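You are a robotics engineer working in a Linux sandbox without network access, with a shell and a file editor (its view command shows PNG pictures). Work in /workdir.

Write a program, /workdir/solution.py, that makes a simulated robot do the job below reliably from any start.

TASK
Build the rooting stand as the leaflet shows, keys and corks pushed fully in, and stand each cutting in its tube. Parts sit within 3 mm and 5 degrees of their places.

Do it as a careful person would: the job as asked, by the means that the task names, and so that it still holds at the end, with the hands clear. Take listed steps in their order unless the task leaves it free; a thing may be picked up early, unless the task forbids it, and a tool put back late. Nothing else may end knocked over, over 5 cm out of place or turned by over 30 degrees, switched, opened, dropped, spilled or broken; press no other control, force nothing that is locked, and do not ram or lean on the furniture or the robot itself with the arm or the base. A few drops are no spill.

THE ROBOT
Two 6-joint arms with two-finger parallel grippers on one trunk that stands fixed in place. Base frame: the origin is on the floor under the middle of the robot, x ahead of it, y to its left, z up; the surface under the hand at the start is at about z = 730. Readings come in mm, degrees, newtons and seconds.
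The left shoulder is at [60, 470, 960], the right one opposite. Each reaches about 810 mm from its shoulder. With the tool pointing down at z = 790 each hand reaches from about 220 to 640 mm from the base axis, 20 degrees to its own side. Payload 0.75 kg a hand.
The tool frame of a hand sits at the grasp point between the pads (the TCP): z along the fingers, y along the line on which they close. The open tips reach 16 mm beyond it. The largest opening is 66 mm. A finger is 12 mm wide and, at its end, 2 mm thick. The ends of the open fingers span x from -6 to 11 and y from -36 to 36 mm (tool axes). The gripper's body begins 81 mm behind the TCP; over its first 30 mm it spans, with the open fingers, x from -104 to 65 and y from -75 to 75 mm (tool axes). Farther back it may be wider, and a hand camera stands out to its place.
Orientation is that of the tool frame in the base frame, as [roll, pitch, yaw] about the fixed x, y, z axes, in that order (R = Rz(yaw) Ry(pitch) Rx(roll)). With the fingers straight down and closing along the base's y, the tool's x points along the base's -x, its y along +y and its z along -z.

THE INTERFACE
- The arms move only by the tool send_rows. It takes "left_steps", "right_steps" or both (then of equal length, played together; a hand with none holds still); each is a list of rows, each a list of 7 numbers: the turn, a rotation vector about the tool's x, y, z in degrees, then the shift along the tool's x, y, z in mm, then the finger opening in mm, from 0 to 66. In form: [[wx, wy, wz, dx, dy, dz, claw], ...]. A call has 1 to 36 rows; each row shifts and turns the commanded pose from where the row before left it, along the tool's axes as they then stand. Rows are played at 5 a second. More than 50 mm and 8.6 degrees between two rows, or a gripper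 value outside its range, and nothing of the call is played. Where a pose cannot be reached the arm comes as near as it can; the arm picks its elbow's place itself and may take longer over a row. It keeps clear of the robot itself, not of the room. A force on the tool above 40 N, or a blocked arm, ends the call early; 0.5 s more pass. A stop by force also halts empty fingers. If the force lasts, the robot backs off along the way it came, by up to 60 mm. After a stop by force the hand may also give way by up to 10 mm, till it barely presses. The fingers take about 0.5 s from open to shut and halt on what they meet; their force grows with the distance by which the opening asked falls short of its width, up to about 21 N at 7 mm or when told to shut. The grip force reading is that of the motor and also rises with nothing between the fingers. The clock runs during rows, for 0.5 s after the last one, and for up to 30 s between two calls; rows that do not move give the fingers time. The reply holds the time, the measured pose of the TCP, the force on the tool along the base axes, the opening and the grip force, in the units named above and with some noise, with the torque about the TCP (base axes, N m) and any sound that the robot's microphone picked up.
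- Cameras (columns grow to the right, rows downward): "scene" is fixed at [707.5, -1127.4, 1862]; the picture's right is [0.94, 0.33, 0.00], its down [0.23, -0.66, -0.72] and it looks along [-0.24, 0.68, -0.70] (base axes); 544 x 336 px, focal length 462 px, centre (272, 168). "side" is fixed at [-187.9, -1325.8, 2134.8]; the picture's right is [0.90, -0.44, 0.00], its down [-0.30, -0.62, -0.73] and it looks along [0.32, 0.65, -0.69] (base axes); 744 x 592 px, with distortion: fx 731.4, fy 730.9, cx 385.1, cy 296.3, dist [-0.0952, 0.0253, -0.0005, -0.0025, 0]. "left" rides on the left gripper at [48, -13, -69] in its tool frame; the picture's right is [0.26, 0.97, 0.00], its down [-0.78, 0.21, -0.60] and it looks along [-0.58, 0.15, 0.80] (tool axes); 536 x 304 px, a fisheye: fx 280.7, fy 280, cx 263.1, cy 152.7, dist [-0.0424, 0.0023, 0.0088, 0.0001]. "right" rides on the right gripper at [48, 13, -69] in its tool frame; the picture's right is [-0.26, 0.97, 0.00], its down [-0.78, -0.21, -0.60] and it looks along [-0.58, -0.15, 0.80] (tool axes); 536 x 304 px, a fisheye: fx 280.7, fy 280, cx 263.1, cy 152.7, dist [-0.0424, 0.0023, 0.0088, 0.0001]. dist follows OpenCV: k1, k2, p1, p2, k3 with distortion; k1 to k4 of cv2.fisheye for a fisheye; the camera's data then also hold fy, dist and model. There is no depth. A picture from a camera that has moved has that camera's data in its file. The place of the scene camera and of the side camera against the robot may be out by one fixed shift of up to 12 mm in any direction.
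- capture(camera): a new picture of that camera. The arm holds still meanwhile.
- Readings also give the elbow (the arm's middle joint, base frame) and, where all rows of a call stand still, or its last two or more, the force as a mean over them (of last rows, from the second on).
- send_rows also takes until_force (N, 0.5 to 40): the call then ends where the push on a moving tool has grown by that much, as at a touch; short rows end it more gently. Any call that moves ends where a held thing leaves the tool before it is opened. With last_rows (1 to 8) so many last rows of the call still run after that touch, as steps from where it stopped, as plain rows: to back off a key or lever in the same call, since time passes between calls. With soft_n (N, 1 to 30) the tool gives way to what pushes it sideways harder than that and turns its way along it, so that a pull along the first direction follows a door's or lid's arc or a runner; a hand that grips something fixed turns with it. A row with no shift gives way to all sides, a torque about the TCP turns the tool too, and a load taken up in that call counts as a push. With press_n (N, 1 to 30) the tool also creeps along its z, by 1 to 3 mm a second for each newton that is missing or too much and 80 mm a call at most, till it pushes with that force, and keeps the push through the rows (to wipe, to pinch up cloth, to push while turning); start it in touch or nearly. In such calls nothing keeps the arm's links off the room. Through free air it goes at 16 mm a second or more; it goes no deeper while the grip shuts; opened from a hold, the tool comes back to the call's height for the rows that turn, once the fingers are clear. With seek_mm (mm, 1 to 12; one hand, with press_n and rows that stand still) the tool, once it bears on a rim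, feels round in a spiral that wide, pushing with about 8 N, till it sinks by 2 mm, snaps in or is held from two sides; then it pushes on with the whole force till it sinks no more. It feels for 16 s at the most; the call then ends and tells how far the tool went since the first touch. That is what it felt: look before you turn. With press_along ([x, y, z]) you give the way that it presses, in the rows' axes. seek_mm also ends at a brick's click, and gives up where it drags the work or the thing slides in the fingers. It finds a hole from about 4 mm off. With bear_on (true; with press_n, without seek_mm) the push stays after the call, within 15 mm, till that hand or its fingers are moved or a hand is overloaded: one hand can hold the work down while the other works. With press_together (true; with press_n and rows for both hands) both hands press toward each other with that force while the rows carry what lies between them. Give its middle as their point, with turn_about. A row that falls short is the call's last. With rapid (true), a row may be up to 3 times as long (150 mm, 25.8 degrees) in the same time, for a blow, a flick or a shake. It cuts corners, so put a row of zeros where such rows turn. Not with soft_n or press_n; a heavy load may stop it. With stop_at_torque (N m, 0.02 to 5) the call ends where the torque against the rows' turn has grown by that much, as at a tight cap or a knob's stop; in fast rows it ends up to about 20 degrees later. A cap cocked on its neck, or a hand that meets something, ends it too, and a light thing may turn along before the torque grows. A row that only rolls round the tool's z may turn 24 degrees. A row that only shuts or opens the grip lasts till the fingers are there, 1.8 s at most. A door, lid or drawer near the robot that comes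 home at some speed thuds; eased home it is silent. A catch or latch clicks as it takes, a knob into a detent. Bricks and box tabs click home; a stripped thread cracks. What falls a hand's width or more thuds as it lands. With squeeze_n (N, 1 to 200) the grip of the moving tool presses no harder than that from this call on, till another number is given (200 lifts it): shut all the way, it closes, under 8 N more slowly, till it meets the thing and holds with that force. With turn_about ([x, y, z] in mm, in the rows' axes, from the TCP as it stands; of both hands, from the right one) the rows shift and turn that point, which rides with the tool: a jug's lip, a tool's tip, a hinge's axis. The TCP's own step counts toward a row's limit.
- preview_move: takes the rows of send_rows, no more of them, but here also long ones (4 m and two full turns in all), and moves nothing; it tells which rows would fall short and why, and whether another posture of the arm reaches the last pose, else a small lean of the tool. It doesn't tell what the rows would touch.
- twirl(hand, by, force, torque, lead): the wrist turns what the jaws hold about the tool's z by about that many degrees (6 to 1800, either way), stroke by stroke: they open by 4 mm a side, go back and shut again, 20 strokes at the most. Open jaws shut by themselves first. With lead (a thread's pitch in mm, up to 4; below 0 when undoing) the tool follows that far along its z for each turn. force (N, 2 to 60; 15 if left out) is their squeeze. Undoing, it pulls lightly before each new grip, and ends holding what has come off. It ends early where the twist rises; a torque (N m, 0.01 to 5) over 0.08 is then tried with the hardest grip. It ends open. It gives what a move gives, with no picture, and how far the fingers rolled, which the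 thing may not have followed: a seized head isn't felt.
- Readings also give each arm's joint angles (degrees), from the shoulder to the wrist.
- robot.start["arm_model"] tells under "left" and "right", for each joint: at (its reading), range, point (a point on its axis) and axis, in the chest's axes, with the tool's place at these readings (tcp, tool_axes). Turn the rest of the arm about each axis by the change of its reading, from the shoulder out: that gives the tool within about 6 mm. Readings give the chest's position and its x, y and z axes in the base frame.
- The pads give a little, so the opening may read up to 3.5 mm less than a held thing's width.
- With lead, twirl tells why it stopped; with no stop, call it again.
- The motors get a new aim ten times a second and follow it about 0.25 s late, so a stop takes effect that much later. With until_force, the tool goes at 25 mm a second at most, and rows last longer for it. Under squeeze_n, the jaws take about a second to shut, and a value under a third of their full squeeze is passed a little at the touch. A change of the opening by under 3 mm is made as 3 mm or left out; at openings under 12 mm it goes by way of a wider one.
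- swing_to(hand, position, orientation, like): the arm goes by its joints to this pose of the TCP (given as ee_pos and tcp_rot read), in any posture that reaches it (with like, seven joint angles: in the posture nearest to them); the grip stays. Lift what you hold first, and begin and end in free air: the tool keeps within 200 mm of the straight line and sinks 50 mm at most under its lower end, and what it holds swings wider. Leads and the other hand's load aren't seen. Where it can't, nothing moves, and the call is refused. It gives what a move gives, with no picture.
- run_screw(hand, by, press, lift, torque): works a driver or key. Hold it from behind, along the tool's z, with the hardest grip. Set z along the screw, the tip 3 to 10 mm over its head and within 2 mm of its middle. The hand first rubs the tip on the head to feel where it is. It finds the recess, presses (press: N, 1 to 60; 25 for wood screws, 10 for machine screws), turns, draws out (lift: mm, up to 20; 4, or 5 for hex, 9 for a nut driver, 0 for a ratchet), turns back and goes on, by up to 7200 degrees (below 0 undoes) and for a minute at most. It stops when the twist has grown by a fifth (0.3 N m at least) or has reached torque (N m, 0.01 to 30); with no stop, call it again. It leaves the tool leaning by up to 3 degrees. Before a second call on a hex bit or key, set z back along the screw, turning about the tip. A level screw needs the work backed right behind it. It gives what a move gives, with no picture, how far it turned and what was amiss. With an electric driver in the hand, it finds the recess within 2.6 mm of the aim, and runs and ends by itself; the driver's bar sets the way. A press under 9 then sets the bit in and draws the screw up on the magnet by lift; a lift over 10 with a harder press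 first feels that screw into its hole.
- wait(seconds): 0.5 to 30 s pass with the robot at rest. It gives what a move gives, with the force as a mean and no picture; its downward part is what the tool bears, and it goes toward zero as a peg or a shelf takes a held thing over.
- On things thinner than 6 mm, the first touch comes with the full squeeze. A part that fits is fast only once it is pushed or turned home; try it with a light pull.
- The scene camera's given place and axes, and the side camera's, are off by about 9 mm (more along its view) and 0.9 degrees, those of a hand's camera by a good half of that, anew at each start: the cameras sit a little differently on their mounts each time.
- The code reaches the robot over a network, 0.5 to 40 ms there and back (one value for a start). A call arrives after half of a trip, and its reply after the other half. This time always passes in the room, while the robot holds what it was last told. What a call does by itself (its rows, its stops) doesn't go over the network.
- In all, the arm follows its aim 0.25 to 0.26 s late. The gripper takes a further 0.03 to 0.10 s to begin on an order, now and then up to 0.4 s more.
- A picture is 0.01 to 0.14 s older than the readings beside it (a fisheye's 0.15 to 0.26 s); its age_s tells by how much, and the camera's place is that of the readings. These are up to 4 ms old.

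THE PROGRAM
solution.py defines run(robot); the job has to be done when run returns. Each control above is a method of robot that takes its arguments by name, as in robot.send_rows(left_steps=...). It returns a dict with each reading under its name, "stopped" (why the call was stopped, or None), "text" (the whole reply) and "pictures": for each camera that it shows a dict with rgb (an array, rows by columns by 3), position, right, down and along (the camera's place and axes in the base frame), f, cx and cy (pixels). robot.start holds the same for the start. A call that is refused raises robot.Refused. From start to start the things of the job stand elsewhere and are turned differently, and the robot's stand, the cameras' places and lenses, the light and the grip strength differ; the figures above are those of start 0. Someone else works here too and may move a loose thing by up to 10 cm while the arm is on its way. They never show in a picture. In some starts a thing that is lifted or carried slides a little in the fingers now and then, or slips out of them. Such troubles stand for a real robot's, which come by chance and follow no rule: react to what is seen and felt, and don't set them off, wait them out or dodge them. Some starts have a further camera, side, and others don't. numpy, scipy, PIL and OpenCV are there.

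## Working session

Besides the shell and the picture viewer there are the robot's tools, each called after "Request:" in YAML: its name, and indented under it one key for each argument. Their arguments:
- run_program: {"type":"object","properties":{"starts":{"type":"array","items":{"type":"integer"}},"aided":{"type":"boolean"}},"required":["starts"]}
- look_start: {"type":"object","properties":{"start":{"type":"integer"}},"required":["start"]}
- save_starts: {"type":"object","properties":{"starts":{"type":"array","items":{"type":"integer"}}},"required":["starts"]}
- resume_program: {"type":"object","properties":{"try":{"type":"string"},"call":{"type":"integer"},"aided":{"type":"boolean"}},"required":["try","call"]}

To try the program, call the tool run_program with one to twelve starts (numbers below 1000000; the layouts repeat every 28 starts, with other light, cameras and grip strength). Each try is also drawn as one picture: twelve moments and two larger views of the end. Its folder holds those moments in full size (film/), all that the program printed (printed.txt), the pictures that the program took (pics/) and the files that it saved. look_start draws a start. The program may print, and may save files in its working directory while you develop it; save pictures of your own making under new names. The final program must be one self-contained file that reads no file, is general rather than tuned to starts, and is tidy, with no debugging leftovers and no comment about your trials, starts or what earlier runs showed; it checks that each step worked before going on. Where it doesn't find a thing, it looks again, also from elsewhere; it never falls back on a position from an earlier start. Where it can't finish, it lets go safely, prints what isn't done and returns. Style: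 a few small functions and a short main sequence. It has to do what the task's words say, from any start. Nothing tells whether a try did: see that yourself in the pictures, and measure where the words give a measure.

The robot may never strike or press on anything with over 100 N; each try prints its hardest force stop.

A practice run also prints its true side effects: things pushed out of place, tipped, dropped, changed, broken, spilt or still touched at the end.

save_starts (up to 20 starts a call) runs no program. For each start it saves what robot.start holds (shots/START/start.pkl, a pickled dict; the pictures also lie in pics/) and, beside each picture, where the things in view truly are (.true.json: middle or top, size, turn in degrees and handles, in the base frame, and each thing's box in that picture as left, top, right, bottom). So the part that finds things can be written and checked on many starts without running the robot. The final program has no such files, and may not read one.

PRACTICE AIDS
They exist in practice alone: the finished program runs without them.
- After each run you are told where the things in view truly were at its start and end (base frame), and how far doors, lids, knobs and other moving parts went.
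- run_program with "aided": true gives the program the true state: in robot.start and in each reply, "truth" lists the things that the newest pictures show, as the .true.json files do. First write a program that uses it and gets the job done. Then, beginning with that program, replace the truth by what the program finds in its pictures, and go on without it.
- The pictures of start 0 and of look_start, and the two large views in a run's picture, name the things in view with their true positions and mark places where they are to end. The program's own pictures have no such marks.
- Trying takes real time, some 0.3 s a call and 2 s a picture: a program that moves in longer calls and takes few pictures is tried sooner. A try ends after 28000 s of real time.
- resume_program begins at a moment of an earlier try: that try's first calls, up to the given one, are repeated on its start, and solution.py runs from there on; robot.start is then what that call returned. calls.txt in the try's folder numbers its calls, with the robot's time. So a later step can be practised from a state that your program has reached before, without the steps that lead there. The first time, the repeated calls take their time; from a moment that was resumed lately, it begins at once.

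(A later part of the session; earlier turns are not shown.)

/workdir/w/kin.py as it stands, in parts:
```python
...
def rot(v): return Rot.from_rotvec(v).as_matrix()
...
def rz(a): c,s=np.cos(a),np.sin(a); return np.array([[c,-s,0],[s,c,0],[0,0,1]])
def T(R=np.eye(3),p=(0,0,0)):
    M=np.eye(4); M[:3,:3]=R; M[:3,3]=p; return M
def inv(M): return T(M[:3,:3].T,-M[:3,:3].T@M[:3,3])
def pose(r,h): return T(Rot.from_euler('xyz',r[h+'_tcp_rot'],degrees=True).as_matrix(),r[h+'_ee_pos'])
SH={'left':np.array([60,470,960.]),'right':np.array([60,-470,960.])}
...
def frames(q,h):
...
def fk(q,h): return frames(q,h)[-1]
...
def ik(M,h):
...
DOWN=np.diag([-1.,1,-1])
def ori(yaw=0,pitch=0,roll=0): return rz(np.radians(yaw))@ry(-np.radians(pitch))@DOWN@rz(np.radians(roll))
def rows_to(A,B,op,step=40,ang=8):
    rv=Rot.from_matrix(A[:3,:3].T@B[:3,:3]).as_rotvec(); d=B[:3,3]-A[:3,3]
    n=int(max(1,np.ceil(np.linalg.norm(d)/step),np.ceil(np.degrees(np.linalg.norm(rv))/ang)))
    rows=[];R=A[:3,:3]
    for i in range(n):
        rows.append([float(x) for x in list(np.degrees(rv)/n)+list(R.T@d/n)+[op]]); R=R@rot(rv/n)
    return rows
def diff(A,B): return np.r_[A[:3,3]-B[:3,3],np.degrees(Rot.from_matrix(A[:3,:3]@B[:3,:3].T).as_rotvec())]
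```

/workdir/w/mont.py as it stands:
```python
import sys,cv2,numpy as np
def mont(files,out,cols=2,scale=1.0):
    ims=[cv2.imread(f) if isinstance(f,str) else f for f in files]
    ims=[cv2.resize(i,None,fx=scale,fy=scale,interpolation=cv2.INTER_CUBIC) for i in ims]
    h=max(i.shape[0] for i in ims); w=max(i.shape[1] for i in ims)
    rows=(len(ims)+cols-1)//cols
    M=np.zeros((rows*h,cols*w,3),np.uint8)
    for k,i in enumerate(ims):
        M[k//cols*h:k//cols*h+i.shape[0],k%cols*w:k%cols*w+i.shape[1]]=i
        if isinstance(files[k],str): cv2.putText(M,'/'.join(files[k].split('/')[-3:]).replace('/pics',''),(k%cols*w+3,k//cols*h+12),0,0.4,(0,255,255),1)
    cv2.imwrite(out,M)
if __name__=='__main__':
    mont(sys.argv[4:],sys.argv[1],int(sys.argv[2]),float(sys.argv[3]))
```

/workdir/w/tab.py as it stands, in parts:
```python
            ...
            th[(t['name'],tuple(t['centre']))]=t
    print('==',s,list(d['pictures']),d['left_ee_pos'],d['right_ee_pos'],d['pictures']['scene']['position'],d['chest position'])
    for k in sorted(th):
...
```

```bash
cd /workdir; sed -i 's/^SH=.*/SH={"left":np.array([60.3,469.7,959.8]),"right":np.array([60.3,-469.7,959.8])}/; s/^L1,OFF,L2,L3=.*/L1,OFF,L2,L3=300,59.5,299.7,199.6/' w/kin.py
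cat > w/vis.py <<'E'
import numpy as np, cv2
from kin import *
def apply(M,P): return P@M[:3,:3].T+M[:3,3]
def twist(x): return T(rot(x[3:]),x[:3])
class Solid:
    """boxes (x0,x1,y0,y1,z0,z1) and z-cylinders (x,y,r,z0,z1), less holes"""
    def __init__(s,solid,holes=(),step=2.5):
        s.solid,s.holes=solid,holes
        P,D=map(np.concatenate,zip(*[s.outline(b,step) for b in [*solid,*holes]]))
        U=np.cross(D,[.3,.5,.8]); U/=np.linalg.norm(U,axis=1,keepdims=True); V=np.cross(D,U)
        a=np.arange(8)*np.pi/4+.2
        n=sum(s.sdf(P+.3*(np.cos(t)*U+np.sin(t)*V))<0 for t in a)
        k=(n%4!=0); s.P,s.D,s.convex=P[k],D[k],n[k]<4
    @staticmethod
    def outline(b,step):
        P=[];D=[]
        if len(b)==5:
            a=np.linspace(0,2*np.pi,max(12,int(2*np.pi*b[2]/step)),endpoint=False)
            for z in b[3:]:
                P.append(np.c_[b[0]+b[2]*np.cos(a),b[1]+b[2]*np.sin(a),z+0*a]); D.append(np.c_[-np.sin(a),np.cos(a),0*a])
        else:
            b=np.reshape(b,(3,2))
            for i in range(3):
                t=np.linspace(b[i,0]+1.2,b[i,1]-1.2,max(1,int((b[i,1]-b[i,0])/step)))
                for u in b[i-1]:
                    for v in b[i-2]:
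                        p=np.zeros((len(t),3)); p[:,i],p[:,i-1],p[:,i-2]=t,u,v; P.append(p); D.append(0*p+np.eye(3)[i])
        return np.concatenate(P),np.concatenate(D)
    def sdf(s,P):
        x,y,z=P[...,0],P[...,1],P[...,2]
        def d(b):
            dz=np.maximum(b[-2]-z,z-b[-1])
            if len(b)==5: return np.maximum(np.hypot(x-b[0],y-b[1])-b[2],dz)
            return np.maximum(np.maximum(np.maximum(b[0]-x,x-b[1]),np.maximum(b[2]-y,y-b[3])),dz)
        o=np.min([d(b) for b in s.solid],0)
        for b in s.holes: o=np.maximum(o,-d(b))
        return o
    def edges(s,eye):
        P,D=[s.P],[s.D]
        for b in s.solid:
            if len(b)==5:
                v=eye[:2]-b[:2]; d=np.hypot(*v)
                if d>b[2]+1:
                    z=np.arange(b[3]+1,b[4],2.5)
                    for a in np.arctan2(v[1],v[0])+np.array([1,-1])*np.arccos(b[2]/d):
                        p=np.c_[b[0]+b[2]*np.cos(a)+0*z,b[1]+b[2]*np.sin(a)+0*z,z]; p=p[s.sdf(p)>-.1]; P.append(p); D.append(0*p+[0,0,1])
        return np.concatenate(P),np.concatenate(D)
class View:
    def __init__(s,pic):
        s.pic=pic; s.rgb=pic['rgb']; s.M0=T(Rot.from_matrix(np.c_[pic['right'],pic['down'],pic['along']]).as_matrix(),pic['position']); s.M=s.M0.copy()
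        s.f=np.array([pic['f'],pic.get('fy',pic['f'])]); s.c=np.array([pic['cx'],pic['cy']]); s.k=pic.get('dist',np.zeros(5)); s.fish=pic.get('model')=='fisheye'
        s.img=cv2.GaussianBlur(np.log(s.rgb.astype(np.float32)+20),(0,0),.6)
        g=cv2.GaussianBlur(s.rgb,(0,0),1).astype(int)
        dark=((g.max(2)<62)&(g[...,0]-g[...,2]<14)).astype(np.uint8)
        s.free=cv2.dilate(cv2.morphologyEx(dark,cv2.MORPH_OPEN,np.ones((13,13),np.uint8)),np.ones((11,11),np.uint8))==0
    def pix(s,C):
        r=np.hypot(C[...,0],C[...,1])+1e-9
        if s.fish:
            t=np.arctan2(r,C[...,2]); t2=t*t; k=s.k
            return C[...,:2]*(t*(1+t2*(k[0]+t2*(k[1]+t2*(k[2]+t2*k[3]))))/r)[...,None]*s.f+s.c
        u=C[...,:2]/C[...,2:]; r2=(u*u).sum(-1,keepdims=True)
        return u*(1+r2*(s.k[0]+r2*s.k[1]))*s.f+s.c
    def project(s,P): return s.pix(apply(inv(s.M),P))
    def ray(s,uv):
        u=(np.asarray(uv,float)-s.c)/s.f; d=np.linalg.norm(u,axis=-1,keepdims=True)+1e-9; t=d; k=s.k
        for _ in range(6): t2=t*t; t=d/(1+t2*(k[0]+t2*(k[1]+t2*(k[2]+t2*k[3]))))
        return np.concatenate([u/d*np.sin(t),np.cos(t)],-1)@s.M[:3,:3].T
    def sample(s,uv,img=None):
        uv=uv.astype(np.float32)
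        return cv2.remap(s.img if img is None else img,uv[...,0],uv[...,1],cv2.INTER_LINEAR,borderMode=cv2.BORDER_REPLICATE)
    def inside(s,uv,m=4):
        h,w=s.free.shape; k=(uv[:,0]>m)&(uv[:,0]<w-1-m)&(uv[:,1]>m)&(uv[:,1]<h-1-m)
        k[k]=s.free[uv[k,1].astype(int),uv[k,0].astype(int)]; return k
def visible(v,parts,i):
    S,M=parts[i]; P,D=S.edges(apply(inv(M),v.M[:3,3])); W=apply(M,P)
    k=v.inside(v.project(W)); P,D,W=P[k],D[k],W[k]
    u=v.M[:3,3]-W; u/=np.linalg.norm(u,axis=1,keepdims=True)
    t=np.r_[1,2,np.arange(3.5,130,3)]; X=W[:,None]+u[:,None]*t[:,None]
    k=np.ones(len(P),bool)
    for S2,M2 in parts: k&=S2.sdf(apply(inv(M2),X)).min(1)>-.05 if len(P) else True
    return P[k],D[k]
def measure(v,W,D,sig):
    uv=v.project(W); t=v.project(W+.2*D)-uv; t/=np.linalg.norm(t,axis=1,keepdims=True)+1e-9; n=t[:,::-1]*[1,-1]
    s=np.linspace(-1,1,25)*max(3.5,2.5*sig)
    pr=sum(v.sample(uv[:,None]+n[:,None]*s[:,None]+a*t[:,None]) for a in(-1.2,0,1.2))/3
    g=np.linalg.norm(pr[:,2:]-pr[:,:-2],axis=2)/(s[2]-s[0]); s=s[1:-1]
    a,b,c=g[:,:-2],g[:,1:-1],g[:,2:]
    pos=s[1:-1]+(s[1]-s[0])*.5*(a-c)/np.minimum(a-2*b+c,-1e-9)
    w=((b>a)&(b>=c))*b*b/(b*b+.08**2)*np.exp(-.5*(np.clip(pos,-99,99)/sig)**2)
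    tot=w.sum(1); d=(w*np.clip(pos,-99,99)).sum(1)/(tot+1e-9)
    return uv,n,d,tot/(tot+.15)
def fitcam(v,parts,sigs=(8,8,6,6,4,4,3,3,2,2,1.5,1,1,1),prior=(20,.1)):
    for it,sig in enumerate(sigs):
        if it%4==0:
            W,D=map(np.concatenate,zip(*[(apply(parts[i][1],P),Dd@parts[i][1][:3,:3].T) for i in range(len(parts)) for P,Dd in [visible(v,parts,i)]]))
        if len(W)<10: return 0,0,None
        uv,n,d,w=measure(v,W,D,sig); C=apply(inv(v.M),W)
        J=np.stack([((v.pix(apply(inv(twist(e)),C))-uv)*n).sum(1)/e.sum() for e in np.diag([.01]*3+[1e-4]*3)],1)
        H=J.T@(J*w[:,None])+np.diag(np.repeat((sig*3/np.array(prior))**2,3))
        v.M=v.M@twist(np.linalg.solve(H,J.T@(w*d)))
    return len(W),w.mean(),np.linalg.inv(H)
def draw(v,parts,scale=2,img=None):
    im=cv2.resize(v.rgb[...,::-1],None,fx=scale,fy=scale,interpolation=cv2.INTER_CUBIC)
    for i in range(len(parts)):
        P,_=visible(v,parts,i)
        for u in (v.project(apply(parts[i][1],P))+.5)*scale-.5: cv2.circle(im,(int(round(u[0])),int(round(u[1]))),1 if scale>2 else 0,(255,255,0),-1)
    return im
def ortho(v,M,xr,yr,ppm=5):
    x,y=np.meshgrid(np.arange(*xr,1/ppm),np.arange(*yr,1/ppm)); uv=v.project(apply(M,np.stack([x,y,0*x],-1))).astype(np.float32)
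    im=cv2.remap(v.rgb[...,::-1].copy(),uv[...,0],uv[...,1],cv2.INTER_CUBIC)
    for t in range(int(np.ceil(xr[0]/10))*10,int(xr[1]),10):
        X=int((t-xr[0])*ppm); cv2.line(im,(X,0),(X,8),(255,255,0)); cv2.putText(im,str(t),(X-8,18),0,.3,(255,255,0))
    for t in range(int(np.ceil(yr[0]/10))*10,int(yr[1]),10):
        Y=int((t-yr[0])*ppm); cv2.line(im,(0,Y),(8,Y),(255,255,0)); cv2.putText(im,str(t),(10,Y+3),0,.3,(255,255,0))
    return im
E
cat > w/an2.py <<'E'
import sys,pickle; sys.path.insert(0,'w')
from vis import *
from mont import mont
np.set_printoptions(precision=2,suppress=True,linewidth=170)
L=pickle.load(open('runs/005_start0/log.pkl','rb'))
def plate(w,t): return Solid([(-115,115,-w/2,w/2,-t,0)])
parts=[(plate(76,20),T(rz(np.radians(-92)),(501,36,750))),(plate(54,10),T(p=(470,354,748))),(plate(44,10),T(p=(470,274,748)))]
ims=[]
for r in [r for r in L if r['kind']=='cap'][:12]:
    v=View(r['pictures'][r['hand']]); ims.append(draw(v,parts,1))
mont(ims,'w/a.png',3)
E
python3 w/an2.py
```

```text
(no output)
```

View /workdir/w/a.png

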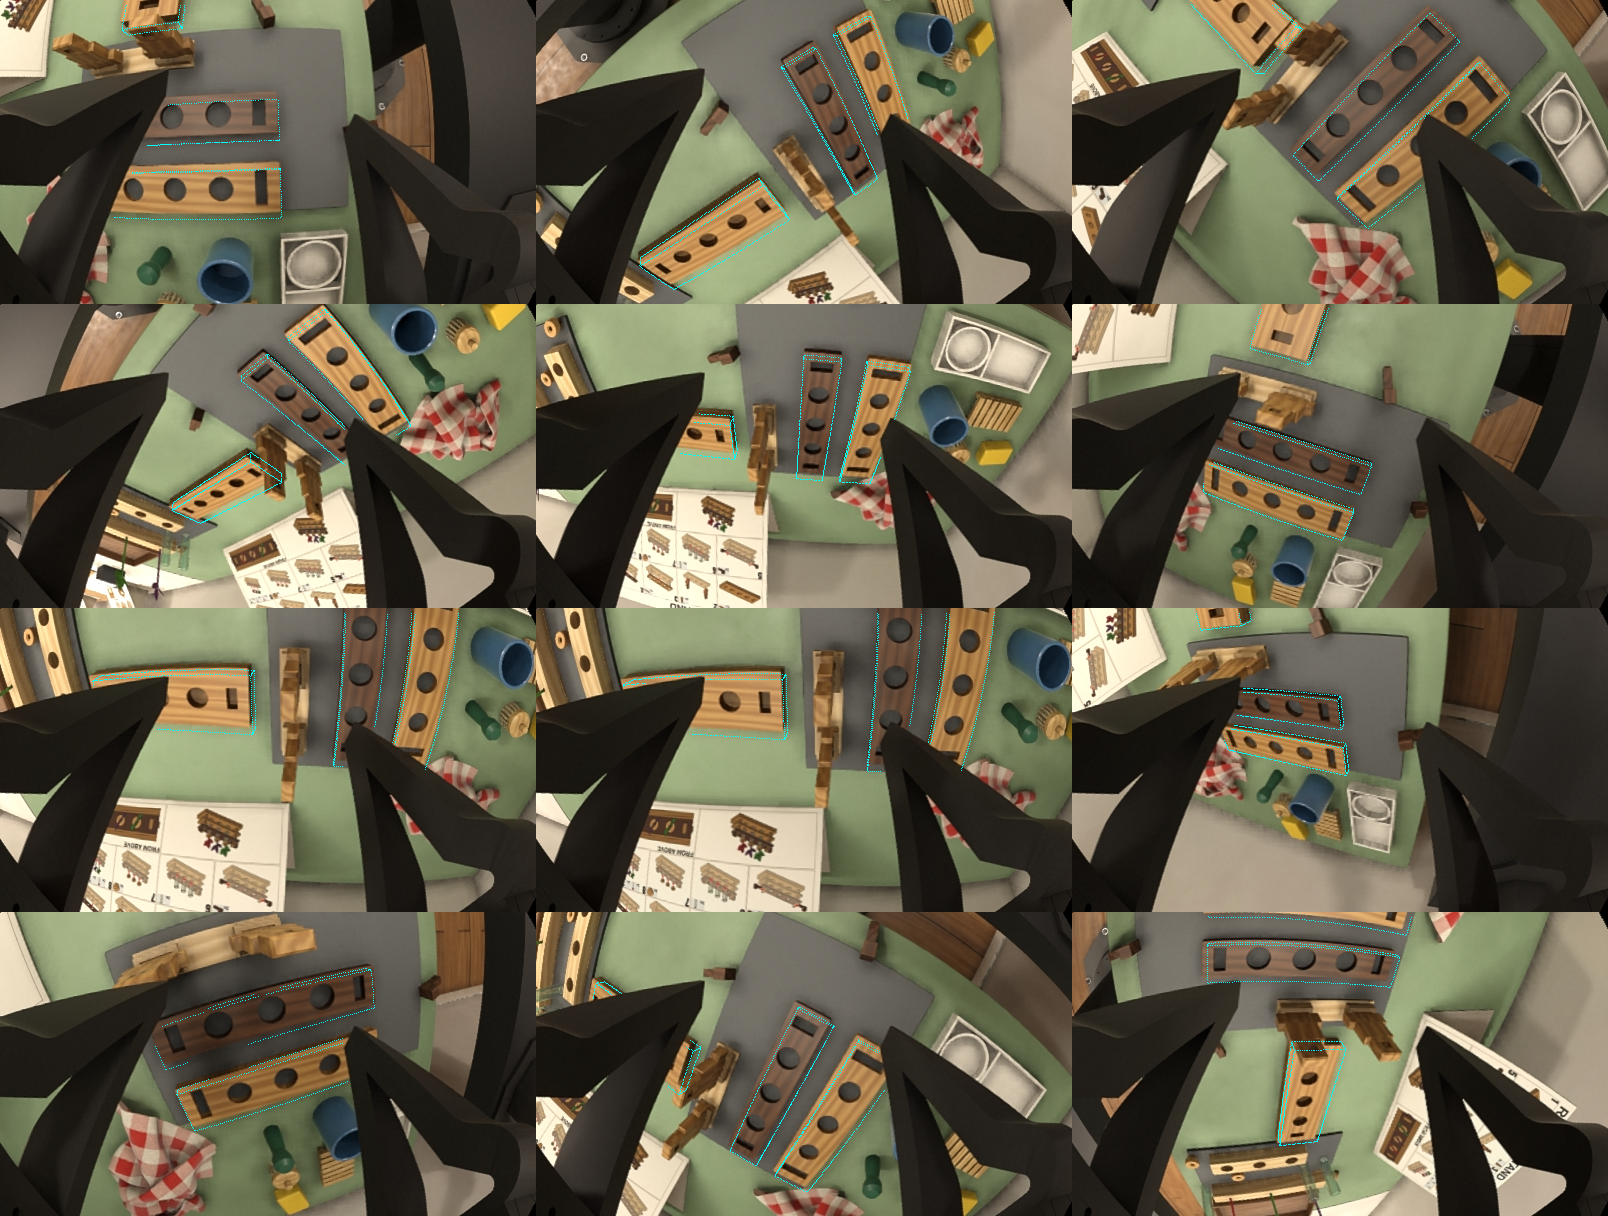

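```bash
cd /workdir; cat > w/an2.py <<'E'
import sys,pickle; sys.path.insert(0,'w')
from vis import *
from mont import mont
np.set_printoptions(precision=2,suppress=True,linewidth=170)
L=pickle.load(open('runs/005_start0/log.pkl','rb'))
def plate(w,t,s): return Solid([(-115,115,-w/2,w/2,-t,0)],[(x,0,14,-12,1) for x in(-50,0,50)]+[(x-6.5,x+6.5,-s/2,s/2,-15,1) for x in(-95,95)])
parts=[(plate(76,20,28),T(rz(np.radians(-92)),(501,36,750))),(plate(54,10,40),T(p=(470,354,748))),(plate(44,10,28),T(p=(470,274,748)))]
V=[]
for r in [r for r in L if r['kind']=='cap'][:32]:
    v=View(r['pictures'][r['hand']]); n,w,C=fitcam(v,parts); print(n,round(w,2),diff(v.M,v.M0)); v.w=w; V.append(v)
ims=[]
for S,M in parts:
    st=[]
    for v in V:
        if v.w<.55: continue
        o=ortho(v,M,(-125,125),(-45,45),6).astype(float)
        x,y=np.meshgrid(np.arange(-125,125,1/6),np.arange(-45,45,1/6)); uv=v.project(apply(M,np.stack([x,y,0*x],-1)))
        o[~v.inside(uv.reshape(-1,2)).reshape(x.shape)]=np.nan; st.append(o.astype(np.float32))
    ims.append(np.nan_to_num(np.nanmedian(st,0)).astype(np.uint8))
mont(ims,'w/a.png',1)
E
time python3 w/an2.py 2>&1 | head -20
```

```text
564 0.84 [-6.41 15.86 -4.48 -1.48 -0.99  0.02]
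1084 0.85 [ 0.91 -2.07 -3.8  -0.18 -1.59 -0.15]
748 0.83 [-0.18  4.53 -4.66  0.46 -0.88  0.27]
1038 0.84 [ 1.87 -1.59 -3.59 -0.23 -1.51  0.14]
781 0.85 [ 4.01  1.33 -0.01 -0.22 -0.91 -0.01]
712 0.85 [-6.16  2.85 -1.42  0.17 -0.9  -0.09]
796 0.86 [ 1.71  0.65 -3.66  0.28 -1.5   0.17]
789 0.86 [ 1.91  0.22 -2.99  0.13 -1.6   0.08]
695 0.79 [-12.09 -23.93  23.85   0.82   0.39  -0.21]
448 0.82 [-18.42  20.08  21.87  -4.4   -2.63  -0.96]
853 0.84 [ 1.55  2.43 -4.82  0.62 -1.05  0.19]
841 0.84 [ 0.78 -4.86  1.15 -0.11 -1.03 -0.12]
901 0.83 [-0.33 -3.6  -0.84 -0.31 -1.38 -0.07]
495 0.74 [ 2.61  7.81  0.35 -1.99 -1.15  0.  ]
720 0.86 [ 2.73 -0.38 -2.37  0.36 -1.29  0.09]
718 0.86 [ 3.48 -0.42 -2.91  0.41 -1.23  0.03]
700 0.85 [ 0.74  0.18 -0.77 -0.26 -1.37 -0.26]
693 0.86 [ 1.09 -6.96 -1.32 -0.18 -0.8  -0.23]
815 0.85 [ 2.51  0.66 -1.72 -0.06 -1.08  0.12]
658 0.76 [-19.54  13.95  39.98  -4.55  -1.4   -0.39]
real	0m29.918s
user	0m25.856s
sys	0m4.974s
```

View /workdir/w/a.png

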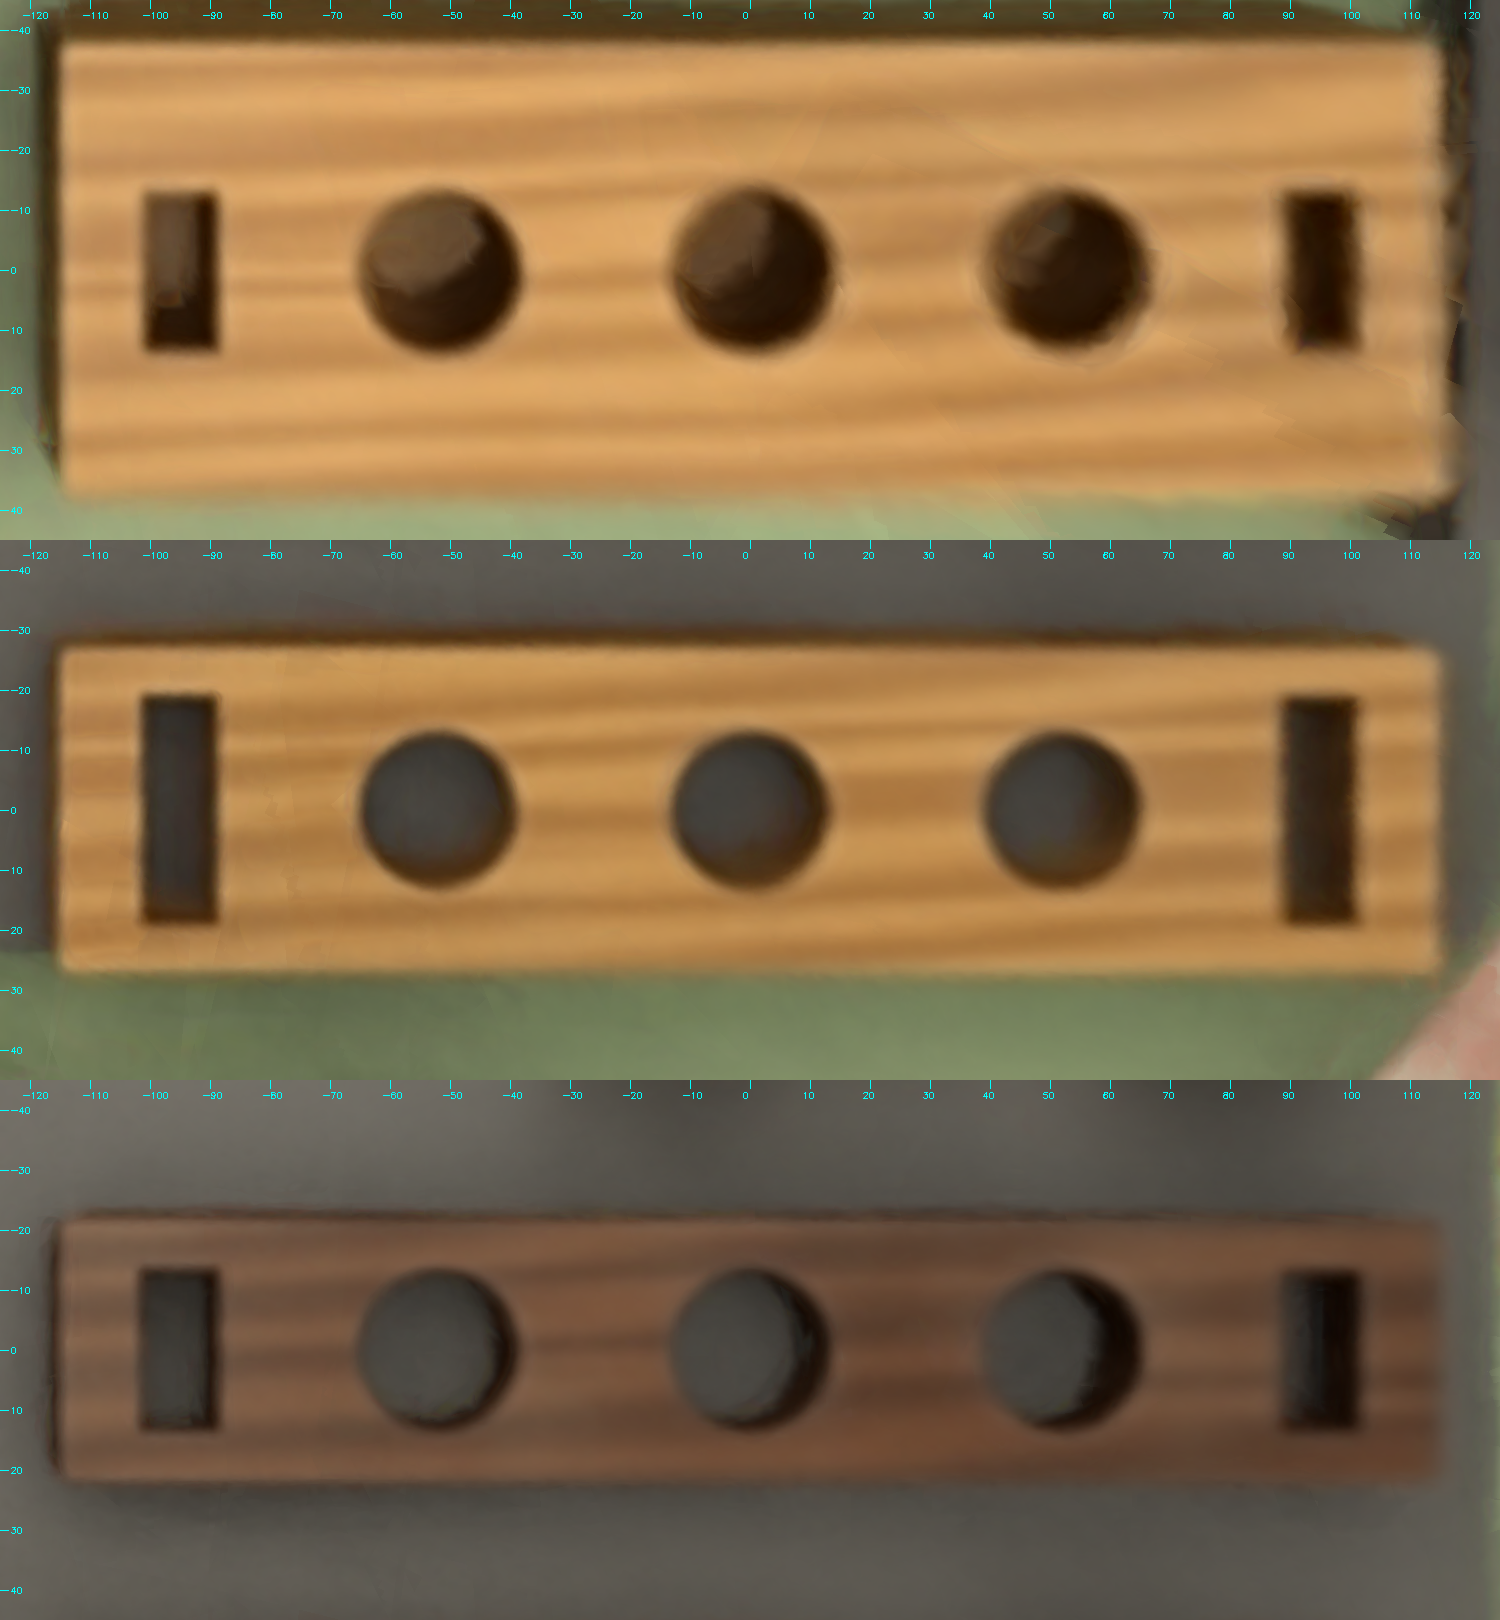

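```bash
cd /workdir; cat > w/plot.py <<'E'
import numpy as np,cv2
COL=[(255,0,0),(0,0,255),(0,160,0),(0,160,220),(200,0,200),(0,0,0),(160,160,0)]
def plot(series,title='',w=400,h=260,line=False):
    im=np.full((h,w,3),255,np.uint8); X=np.concatenate([np.asarray(s[0],float) for s in series]); Y=np.concatenate([np.asarray(s[1],float) for s in series])
    x0,x1,y0,y1=X.min(),X.max()+1e-9,Y.min(),Y.max()+1e-9
    f=lambda x,y:(int(35+(x-x0)/(x1-x0)*(w-45)),int(h-20-(y-y0)/(y1-y0)*(h-40)))
    for y in np.linspace(y0,y1,5): cv2.line(im,f(x0,y),f(x1,y),(220,220,220)); cv2.putText(im,f'{y:.2f}',(0,f(x0,y)[1]+3),0,.33,(0,0,0))
    for x in np.linspace(x0,x1,5): cv2.putText(im,f'{x:.2f}',(f(x,y0)[0]-18,h-5),0,.33,(0,0,0))
    for k,(xs,ys) in enumerate(series):
        P=[f(x,y) for x,y in zip(xs,ys)]
        for p in P: cv2.circle(im,p,2,COL[k%7],-1)
        if line and P: cv2.polylines(im,[np.array(P)],False,COL[k%7])
    cv2.putText(im,title,(40,12),0,.45,(0,0,0)); return im
E
cat > w/an1.py <<'E'
import sys,pickle; sys.path.insert(0,'w')
from kin import *
from plot import plot
from mont import mont
ims=[]
for run in('005_start0','005_start5'):
  L=pickle.load(open(f'runs/{run}/log.pkl','rb'))
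  D=[];last={h:ik(pose(L[0],h),h) for h in SH}
  for r in L:
    if r['kind']!='go': continue
    h=r['hand']; q=ik(pose(r,h),h); qc=ik(r['cmd'],h); F=frames(q,h)
    rr=lambda i,p:np.cross(p-F[i][:3,3],[0,0,-1])@F[i][:3,(2,1,1,2,1,2)[i]]
    cg=F[5][:3,3]-110*F[5][:3,2]-10*F[5][:3,0]
    load=[np.hypot(*(cg-SH[h])[:2]),rr(1,cg)+.6*rr(1,F[2][:3,3])+.5*rr(1,F[3][:3,3]),rr(2,cg)+.5*rr(2,F[3][:3,3]),rr(3,cg),rr(4,cg),rr(5,cg)]
    D.append((h=='left',np.degrees(q-last[h]),np.degrees(qc-q),load)); last[h]=q
  for j in range(6):
    S=[]
    for lf in(1,0):
      for sg in(1,-1):
        d=[(x[3][j],x[2][j]) for x in D if x[0]==lf and x[1][j]*sg>1.5]; S.append(np.array(d).T)
    ims.append(plot(S,f'{run} j{j} L+ blue L- red R+ green R- yel'))
mont(ims,'w/a.png',3)
E
python3 w/an1.py
```

```text
(no output)
```

View /workdir/w/a.png

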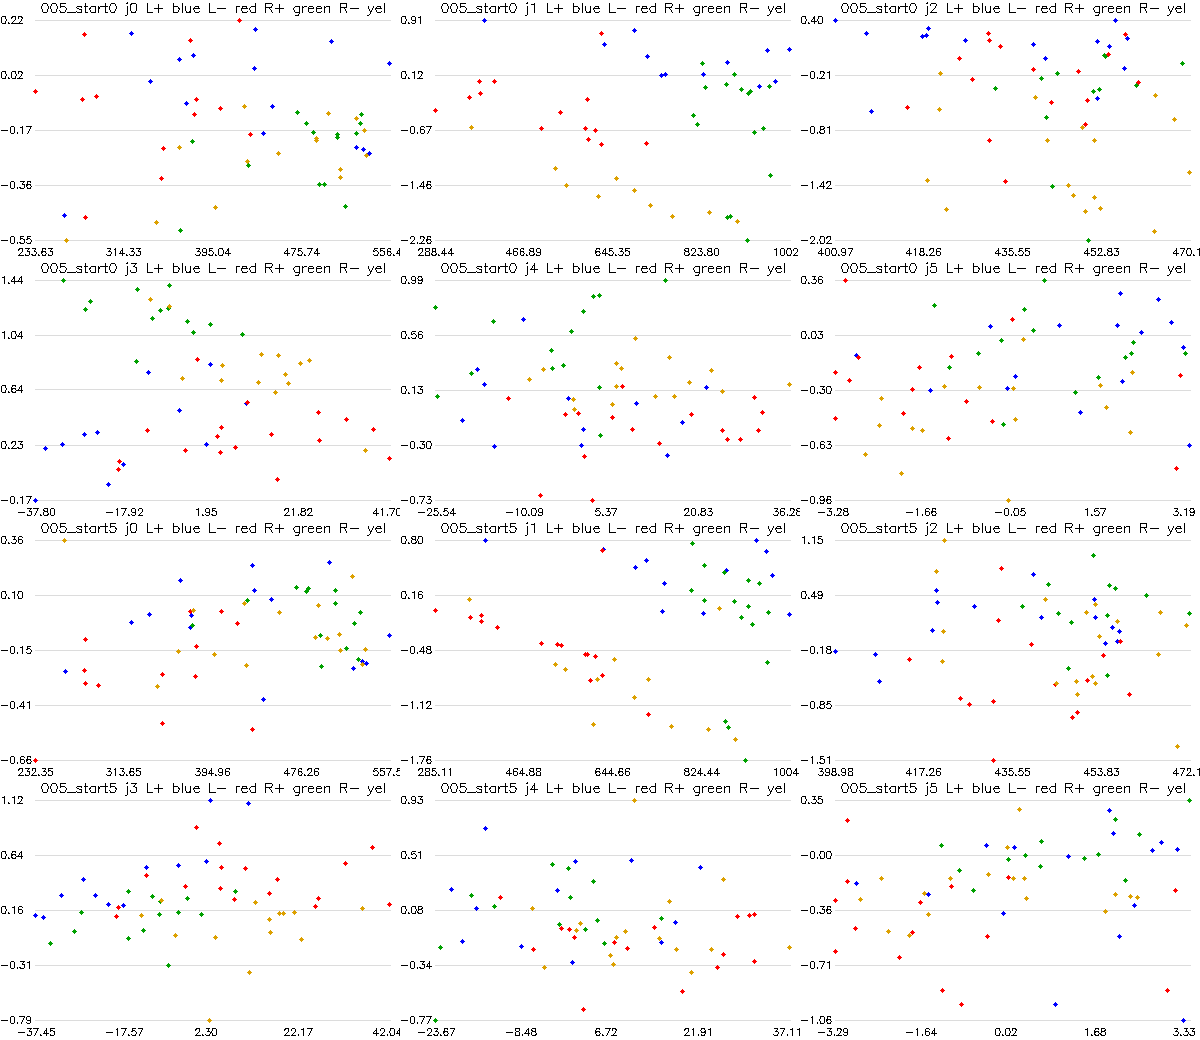

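```bash
cd /workdir; cat > w/dev.py <<'E'
import sys,pickle,time
from kin import *
np.set_printoptions(precision=2,suppress=True,linewidth=150)
class Dev:
    def __init__(s,robot):
        s.robot=robot; s.r=robot.start; s.LOG=[dict(s.r,kind='start')]; s.cmd={h:pose(s.r,h) for h in SH}; s.op={h:66 for h in SH}
    def go(s,h,M,op=None,hold=0,tag='',step=40,**kw):
        if op is not None: s.op[h]=op
        rows=rows_to(s.cmd[h],M,s.op[h],step)+[[0,0,0,0,0,0,s.op[h]]]*hold
        while rows:
            s.r=s.robot.send_rows(**{h+'_steps':rows[:36]},**kw); rows=rows[36:]
        s.cmd[h]=M; s.LOG.append(dict(s.r,kind='go',hand=h,cmd=M,tag=tag))
        if 'reach' in s.r['text'] or s.r['stopped']:
            print('!!',tag,s.r['stopped'],[l for l in s.r['text'].split('\n') if 'reach' in l]); s.cmd[h]=pose(s.r,h)
        return s.r
    def exact(s,h,M,n=3,**kw):
        s.go(h,M,**kw)
        for _ in range(n):
            d=diff(M,pose(s.r,h))
            if np.abs(d[:3]).max()<2: break
            C=s.cmd[h]; s.go(h,T(rot(np.radians(d[3:]))@C[:3,:3],C[:3,3]+d[:3]))
    def grip(s,h,op,**kw): return s.go(h,s.cmd[h],op,hold=1,**kw)
    def cap(s,h,tag=''):
        r=s.robot.capture(camera=h); s.LOG.append(dict(s.r,**{k:r.get(k) for k in('pictures','truth')},kind='cap',hand=h,tag=tag)); return r
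    def save(s): pickle.dump(s.LOG,open('log.pkl','wb'))
E
cat > solution.py <<'E'
import sys; sys.path.insert(0,'/workdir/w')
from dev import *
def friction(d):
    d.go('left',T(DOWN,[350,250,1000])); M=T(ori(70,-10),[460,290,890]); d.go('left',M); q0=ik(M,'left')
    amp=np.radians([.6,2,1.4,1.4,1.4,1.4])
    for k,t in enumerate(np.r_[np.arange(0,1,1/8),np.arange(1,-1,-1/12),np.arange(-1,1.01,1/12)]):
        d.go('left',fk(q0+amp*t,'left'),tag='step'); d.cap('left','step')
    rng=np.random.default_rng(1)
    for k in range(8):
        d.go('left',fk(q0+amp*3*rng.uniform(-1,1,6),'left'))
        rows=[]; A=d.cmd['left']
        for t in ([1,-.8,.6,-.45,.3,-.15,0] if k<4 else [1,1,-.8,-.8,.6,.6,-.45,-.45,.3,.3,-.15,-.15,0]):
            B=fk(q0+amp*t*1.3,'left'); rows+=rows_to(A,B,66,50,8.5); A=B
        d.r=d.robot.send_rows(left_steps=rows); d.cmd['left']=A; d.LOG.append(dict(d.r,kind='go',hand='left',cmd=A,tag='dither')); d.cap('left','dither')
def closeups(d):
    L,R='left','right'
    for op in(66,50,35,20,10,0,66):
        d.grip(L,op); d.cap(L,'fing'); d.grip(R,op); d.cap(R,'fing')
    d.go(R,T(DOWN,[330,-250,1050])); d.go(L,T(ori(-90,50),[350,170,1020]))
    for yaw in(0,90,-45):
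        d.go(R,T(ori(yaw,0),[330,-60,960])); d.cap(L,'grip')
    d.go(R,T(DOWN,[330,-250,1050])); d.go(L,T(DOWN,[350,250,1020]))
    for p,y,t in(([468,270,850],-90,25),([468,255,880],-90,0),([400,202,860],0,10),([440,250,870],-45,0),([350,215,800],-45,-5),([373,215,790],-137,0),([373,195,790],-60,-20),([275,200,785],-29,0)):
        d.exact(L,T(ori(y,t),p)); d.cap(L,'close'); d.go(L,T(ori(y,t),p[:2]+[910]))
    d.exact(L,T(ori(-90,0),[468,202,900]),op=40); d.exact(L,T(ori(0,0),[468,202,900])); d.cap(L,'pre'); d.exact(L,T(ori(0,0),[468,202,836])); d.cap(L,'pre'); r=d.grip(L,0); print(r['left_gripper_width'],r['left_gripper_force']); d.cap(L,'held')
    d.go(L,T(ori(0,0),[468,202,930])); d.cap(L,'held'); d.go(L,T(ori(0,0),[380,100,980]))
    d.go(R,T(ori(90,50),[380,-10,960]))
    for yaw in(0,-45,-90):
        d.go(L,T(ori(yaw,0),[380,80,1040])); d.cap(R,'shown'); d.cap(L,'held')
    d.go(R,T(DOWN,[330,-250,1050])); d.go(L,T(DOWN,[350,300,1020]))
    for p,y,t in(([300,-100,900],0,0),([290,-84,890],90,-20),([370,-200,820],90,-10),([500,-130,860],0,20),([437,-190,890],-90,30),([360,-200,900],-60,30)):
        d.go(R,T(ori(y,t),p[:2]+[990])); d.exact(R,T(ori(y,t),p)); d.cap(R,'close'); d.go(R,T(ori(y,t),p[:2]+[990]))
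    d.go(R,T(DOWN,[380,-200,1050]))
    for p in([520,-60,940],[550,-60,900],[540,-30,980]):
        d.go(R,T(ori(20,30),p)); d.cap(R,'leaflet')
def run(robot):
    d=Dev(robot); t0=time.time()
    try: (friction if d.r['right_ee_pos'][1]<-700 else closeups)(d)
    finally: d.save(); print(time.time()-t0)
E
```

```text
(no output)
```

Request:
run_program:
  starts: [0,21]
  aided: true

```text
start 0: the program ran to its end; ended at 75 s after 140 calls; force stops 0; side effects: none; picture: runs/006_start0/film.png
truly, at the start (base frame, mm): stand base middle [501.0, 36.0, 740.0], turned -92.0 degrees; stand upright middle [468.0, 202.0, 794.0], turned -90.0 degrees; tenon key middle [368.0, 151.0, 745.0], turned -69.0 degrees; stand upright middle [556.0, 202.0, 794.0], turned -90.0 degrees; tenon key middle [258.0, 293.0, 745.0], turned -166.0 degrees; wide rail middle [470.0, 354.0, 743.0], turned 0.0 degrees; narrow rail middle [470.0, 274.0, 743.0], turned 0.0 degrees; rooting tube middle [285.0, -250.0, 788.0], turned 83.0 degrees; green cutting middle [442.0, -270.0, 830.0], turned -30.0 degrees; rooting tube middle [573.0, -190.0, 788.0], turned -12.0 degrees; purple cutting middle [543.0, -268.0, 832.0], turned -30.0 degrees; rooting tube middle [525.0, -198.0, 788.0], turned 112.0 degrees; red cutting middle [342.0, -270.0, 829.0], turned -30.0 degrees; cork collar middle [282.0, -116.0, 748.0], turned 126.0 degrees; cork collar middle [371.0, -191.0, 748.0], turned 47.0 degrees; cork collar middle [621.0, -293.0, 742.0], turned -28.0 degrees
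truly, at the end (base frame, mm): stand base middle [501.0, 36.0, 740.0], turned -92.0 degrees; stand upright middle [468.0, 202.0, 794.0], turned -90.0 degrees; tenon key middle [368.0, 151.0, 745.0], turned -69.0 degrees; stand upright middle [556.0, 202.0, 794.0], turned -90.0 degrees; tenon key middle [258.0, 293.0, 745.0], turned -166.0 degrees; wide rail middle [470.0, 354.0, 743.0], turned 0.0 degrees; narrow rail middle [470.0, 274.0, 743.0], turned 0.0 degrees; rooting tube middle [285.0, -250.0, 788.0], turned 83.0 degrees; green cutting middle [442.0, -270.0, 830.0], turned -30.0 degrees; rooting tube middle [573.0, -190.0, 788.0], turned -12.0 degrees; purple cutting middle [543.0, -268.0, 832.0], turned -30.0 degrees; rooting tube middle [525.0, -198.0, 788.0], turned 112.0 degrees; red cutting middle [342.0, -270.0, 829.0], turned -30.0 degrees; cork collar middle [282.0, -116.0, 748.0], turned 126.0 degrees; cork collar middle [371.0, -191.0, 748.0], turned 47.0 degrees; cork collar middle [621.0, -293.0, 742.0], turned -28.0 degrees
117.68192338943481

start 21: the program ran to its end; ended at 141 s after 142 calls; force stops 0; side effects: rooting side0 is still touched; picture: runs/006_start21/film.png
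truly, at the start (base frame, mm): stand base middle [492.0, 43.0, 740.0], turned 15.0 degrees; stand upright middle [468.0, 202.0, 794.0], turned -90.0 degrees; tenon key middle [373.0, 195.0, 749.0], turned -47.0 degrees; stand upright middle [556.0, 202.0, 794.0], turned -90.0 degrees; tenon key middle [288.0, 169.0, 749.0], turned -119.0 degrees; wide rail middle [470.0, 354.0, 743.0], turned 0.0 degrees; narrow rail middle [470.0, 274.0, 743.0], turned 0.0 degrees; rooting tube middle [274.0, -84.0, 780.0], turned -13.0 degrees; green cutting middle [437.0, -269.0, 830.0], turned -30.0 degrees; rooting tube middle [573.0, -117.0, 788.0], turned -3.0 degrees; purple cutting middle [538.0, -265.0, 832.0], turned -30.0 degrees; rooting tube middle [306.0, -129.0, 788.0], turned -105.0 degrees; red cutting middle [342.0, -270.0, 829.0], turned -30.0 degrees; cork collar middle [373.0, -218.0, 748.0], turned 175.0 degrees; cork collar middle [547.0, -184.0, 748.0], turned 11.0 degrees; cork collar middle [622.0, -188.0, 740.0], turned 38.0 degrees
truly, at the end (base frame, mm): stand base middle [492.0, 43.0, 740.0], turned 15.0 degrees; stand upright middle [353.0, 296.0, 980.0], turned -93.0 degrees; tenon key middle [373.0, 195.0, 749.0], turned -47.0 degrees; stand upright middle [556.0, 202.0, 794.0], turned -90.0 degrees; tenon key middle [288.0, 169.0, 749.0], turned -119.0 degrees; wide rail middle [470.0, 354.0, 743.0], turned 0.0 degrees; narrow rail middle [470.0, 274.0, 743.0], turned 0.0 degrees; rooting tube middle [274.0, -84.0, 780.0], turned -13.0 degrees; green cutting middle [437.0, -269.0, 830.0], turned -30.0 degrees; rooting tube middle [573.0, -117.0, 788.0], turned -3.0 degrees; purple cutting middle [538.0, -265.0, 832.0], turned -30.0 degrees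; rooting tube middle [306.0, -129.0, 788.0], turned -105.0 degrees; red cutting middle [342.0, -270.0, 829.0], turned -30.0 degrees; cork collar middle [373.0, -218.0, 748.0], turned 175.0 degrees; cork collar middle [547.0, -184.0, 748.0], turned 11.0 degrees; cork collar middle [622.0, -188.0, 740.0], turned 38.0 degrees
11.3 33.5
172.87946200370789
```

```bash
cd /workdir; cat > w/an3.py <<'E'
import sys,pickle; sys.path.insert(0,'w')
from vis import *
from plot import plot
from mont import mont
np.set_printoptions(precision=2,suppress=True,linewidth=170)
L=pickle.load(open('runs/006_start0/log.pkl','rb'))
def plate(w,t,s): return Solid([(-115,115,-w/2,w/2,-t,0)],[(x,0,13.4,-12,1) for x in(-52,0,52)]+[(x-6.5,x+6.5,-s/2,s/2,-15,1) for x in(-95,95)])
parts=[(plate(54,10,38.6),T(p=(470,354,748))),(plate(44,10,26.6),T(p=(470,274,748)))]
D=[];E=np.eye(4);X=None
for a,r in zip(L,L[1:]):
    if r['kind']!='cap': continue
    v=View(r['pictures']['left']); v.M=v.M0@E
    n,w,C=fitcam(v,parts,(4,3,2,2,1.5,1,1,1) if D else (8,8,6,6,4,4,3,3,2,2,1.5,1,1,1)); E=inv(v.M0)@v.M
    if X is None: X=inv(v.M)@pose(a,'left')
    D.append(np.degrees([ik(a['cmd'],'left'),ik(pose(a,'left'),'left'),ik(v.M@X,'left')]))
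    if r['tag']=='dither': print(diff(pose(a,'left'),a['cmd']),diff(v.M@X,a['cmd']),D[-1][1]-D[-1][0],round(w,2))
D=np.array(D); D=D[:-8]-D[0,0]
mont([plot([(D[:,0,j],D[:,1,j]),(D[:,0,j],D[:,2,j])],f'j{j} read(blue) true(red) vs cmd',500,400,True) for j in range(6)],'w/a.png',3)
E
python3 w/an3.py; python3 - <<'E'
import sys,pickle; sys.path.insert(0,'/workdir/w')
from mont import mont
L=pickle.load(open('/workdir/runs/006_start21/log.pkl','rb'))
def g(tags): return [r['pictures'][r['hand']]['rgb'][::-1,::-1,::-1].copy() for r in L if r['kind']=='cap' and r['tag'] in tags]
mont(g(['grip','shown'])+g(['held'])[:3]+g(['leaflet']),'/workdir/w/b.png',3,1.1)
mont(g(['close']),'/workdir/w/c.png',3,1.1)
E
```

```text
[ 0.5  -2.7  -2.8  -0.53  0.3   0.18] [ -6.7  -12.36 -11.36   3.77  -0.85  -0.37] [-0.04  0.54 -0.19 -0.69 -0.22  0.12] 0.85
[-1.8   0.5  -5.4  -0.39  0.98  0.06] [ -8.5   -9.41 -14.06   3.88  -0.21  -0.23] [ 0.29  0.62  0.23 -0.76  0.04  0.58] 0.84
[-1.8  -1.6  -4.5  -0.42  0.89  0.07] [ -8.63 -11.23 -13.17   3.9   -0.24  -0.36] [ 0.04  0.61  0.07 -0.77  0.07  0.29] 0.84
[-3.2  -3.   -5.6  -0.35  1.07 -0.16] [ -9.69 -12.85 -14.01   3.87   0.02  -0.67] [-0.2   0.7   0.16 -0.76  0.09  0.29] 0.84
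[-2.1  -0.9  -3.3  -0.49  0.7   0.21] [ -9.04 -10.82 -11.76   3.76  -0.39  -0.3 ] [ 0.11  0.29  0.33 -0.78 -0.08  0.26] 0.84
[ 0.1  -3.4  -2.9  -0.59  0.73  0.21] [ -6.89 -13.34 -11.21   3.7   -0.42  -0.31] [-0.06  0.76 -0.51 -0.86  0.26  0.06] 0.85
[-2.9  -1.9  -3.9  -0.49  1.01  0.16] [-10.26 -11.84 -12.6    3.86  -0.28  -0.33] [-0.    0.45  0.21 -0.87  0.17  0.19] 0.84
[-3.2  -1.8  -6.2  -0.3   0.94  0.26] [-10.01 -11.94 -14.98   4.    -0.16  -0.23] [-0.09  0.57  0.48 -0.69 -0.26  0.  ] 0.83
```

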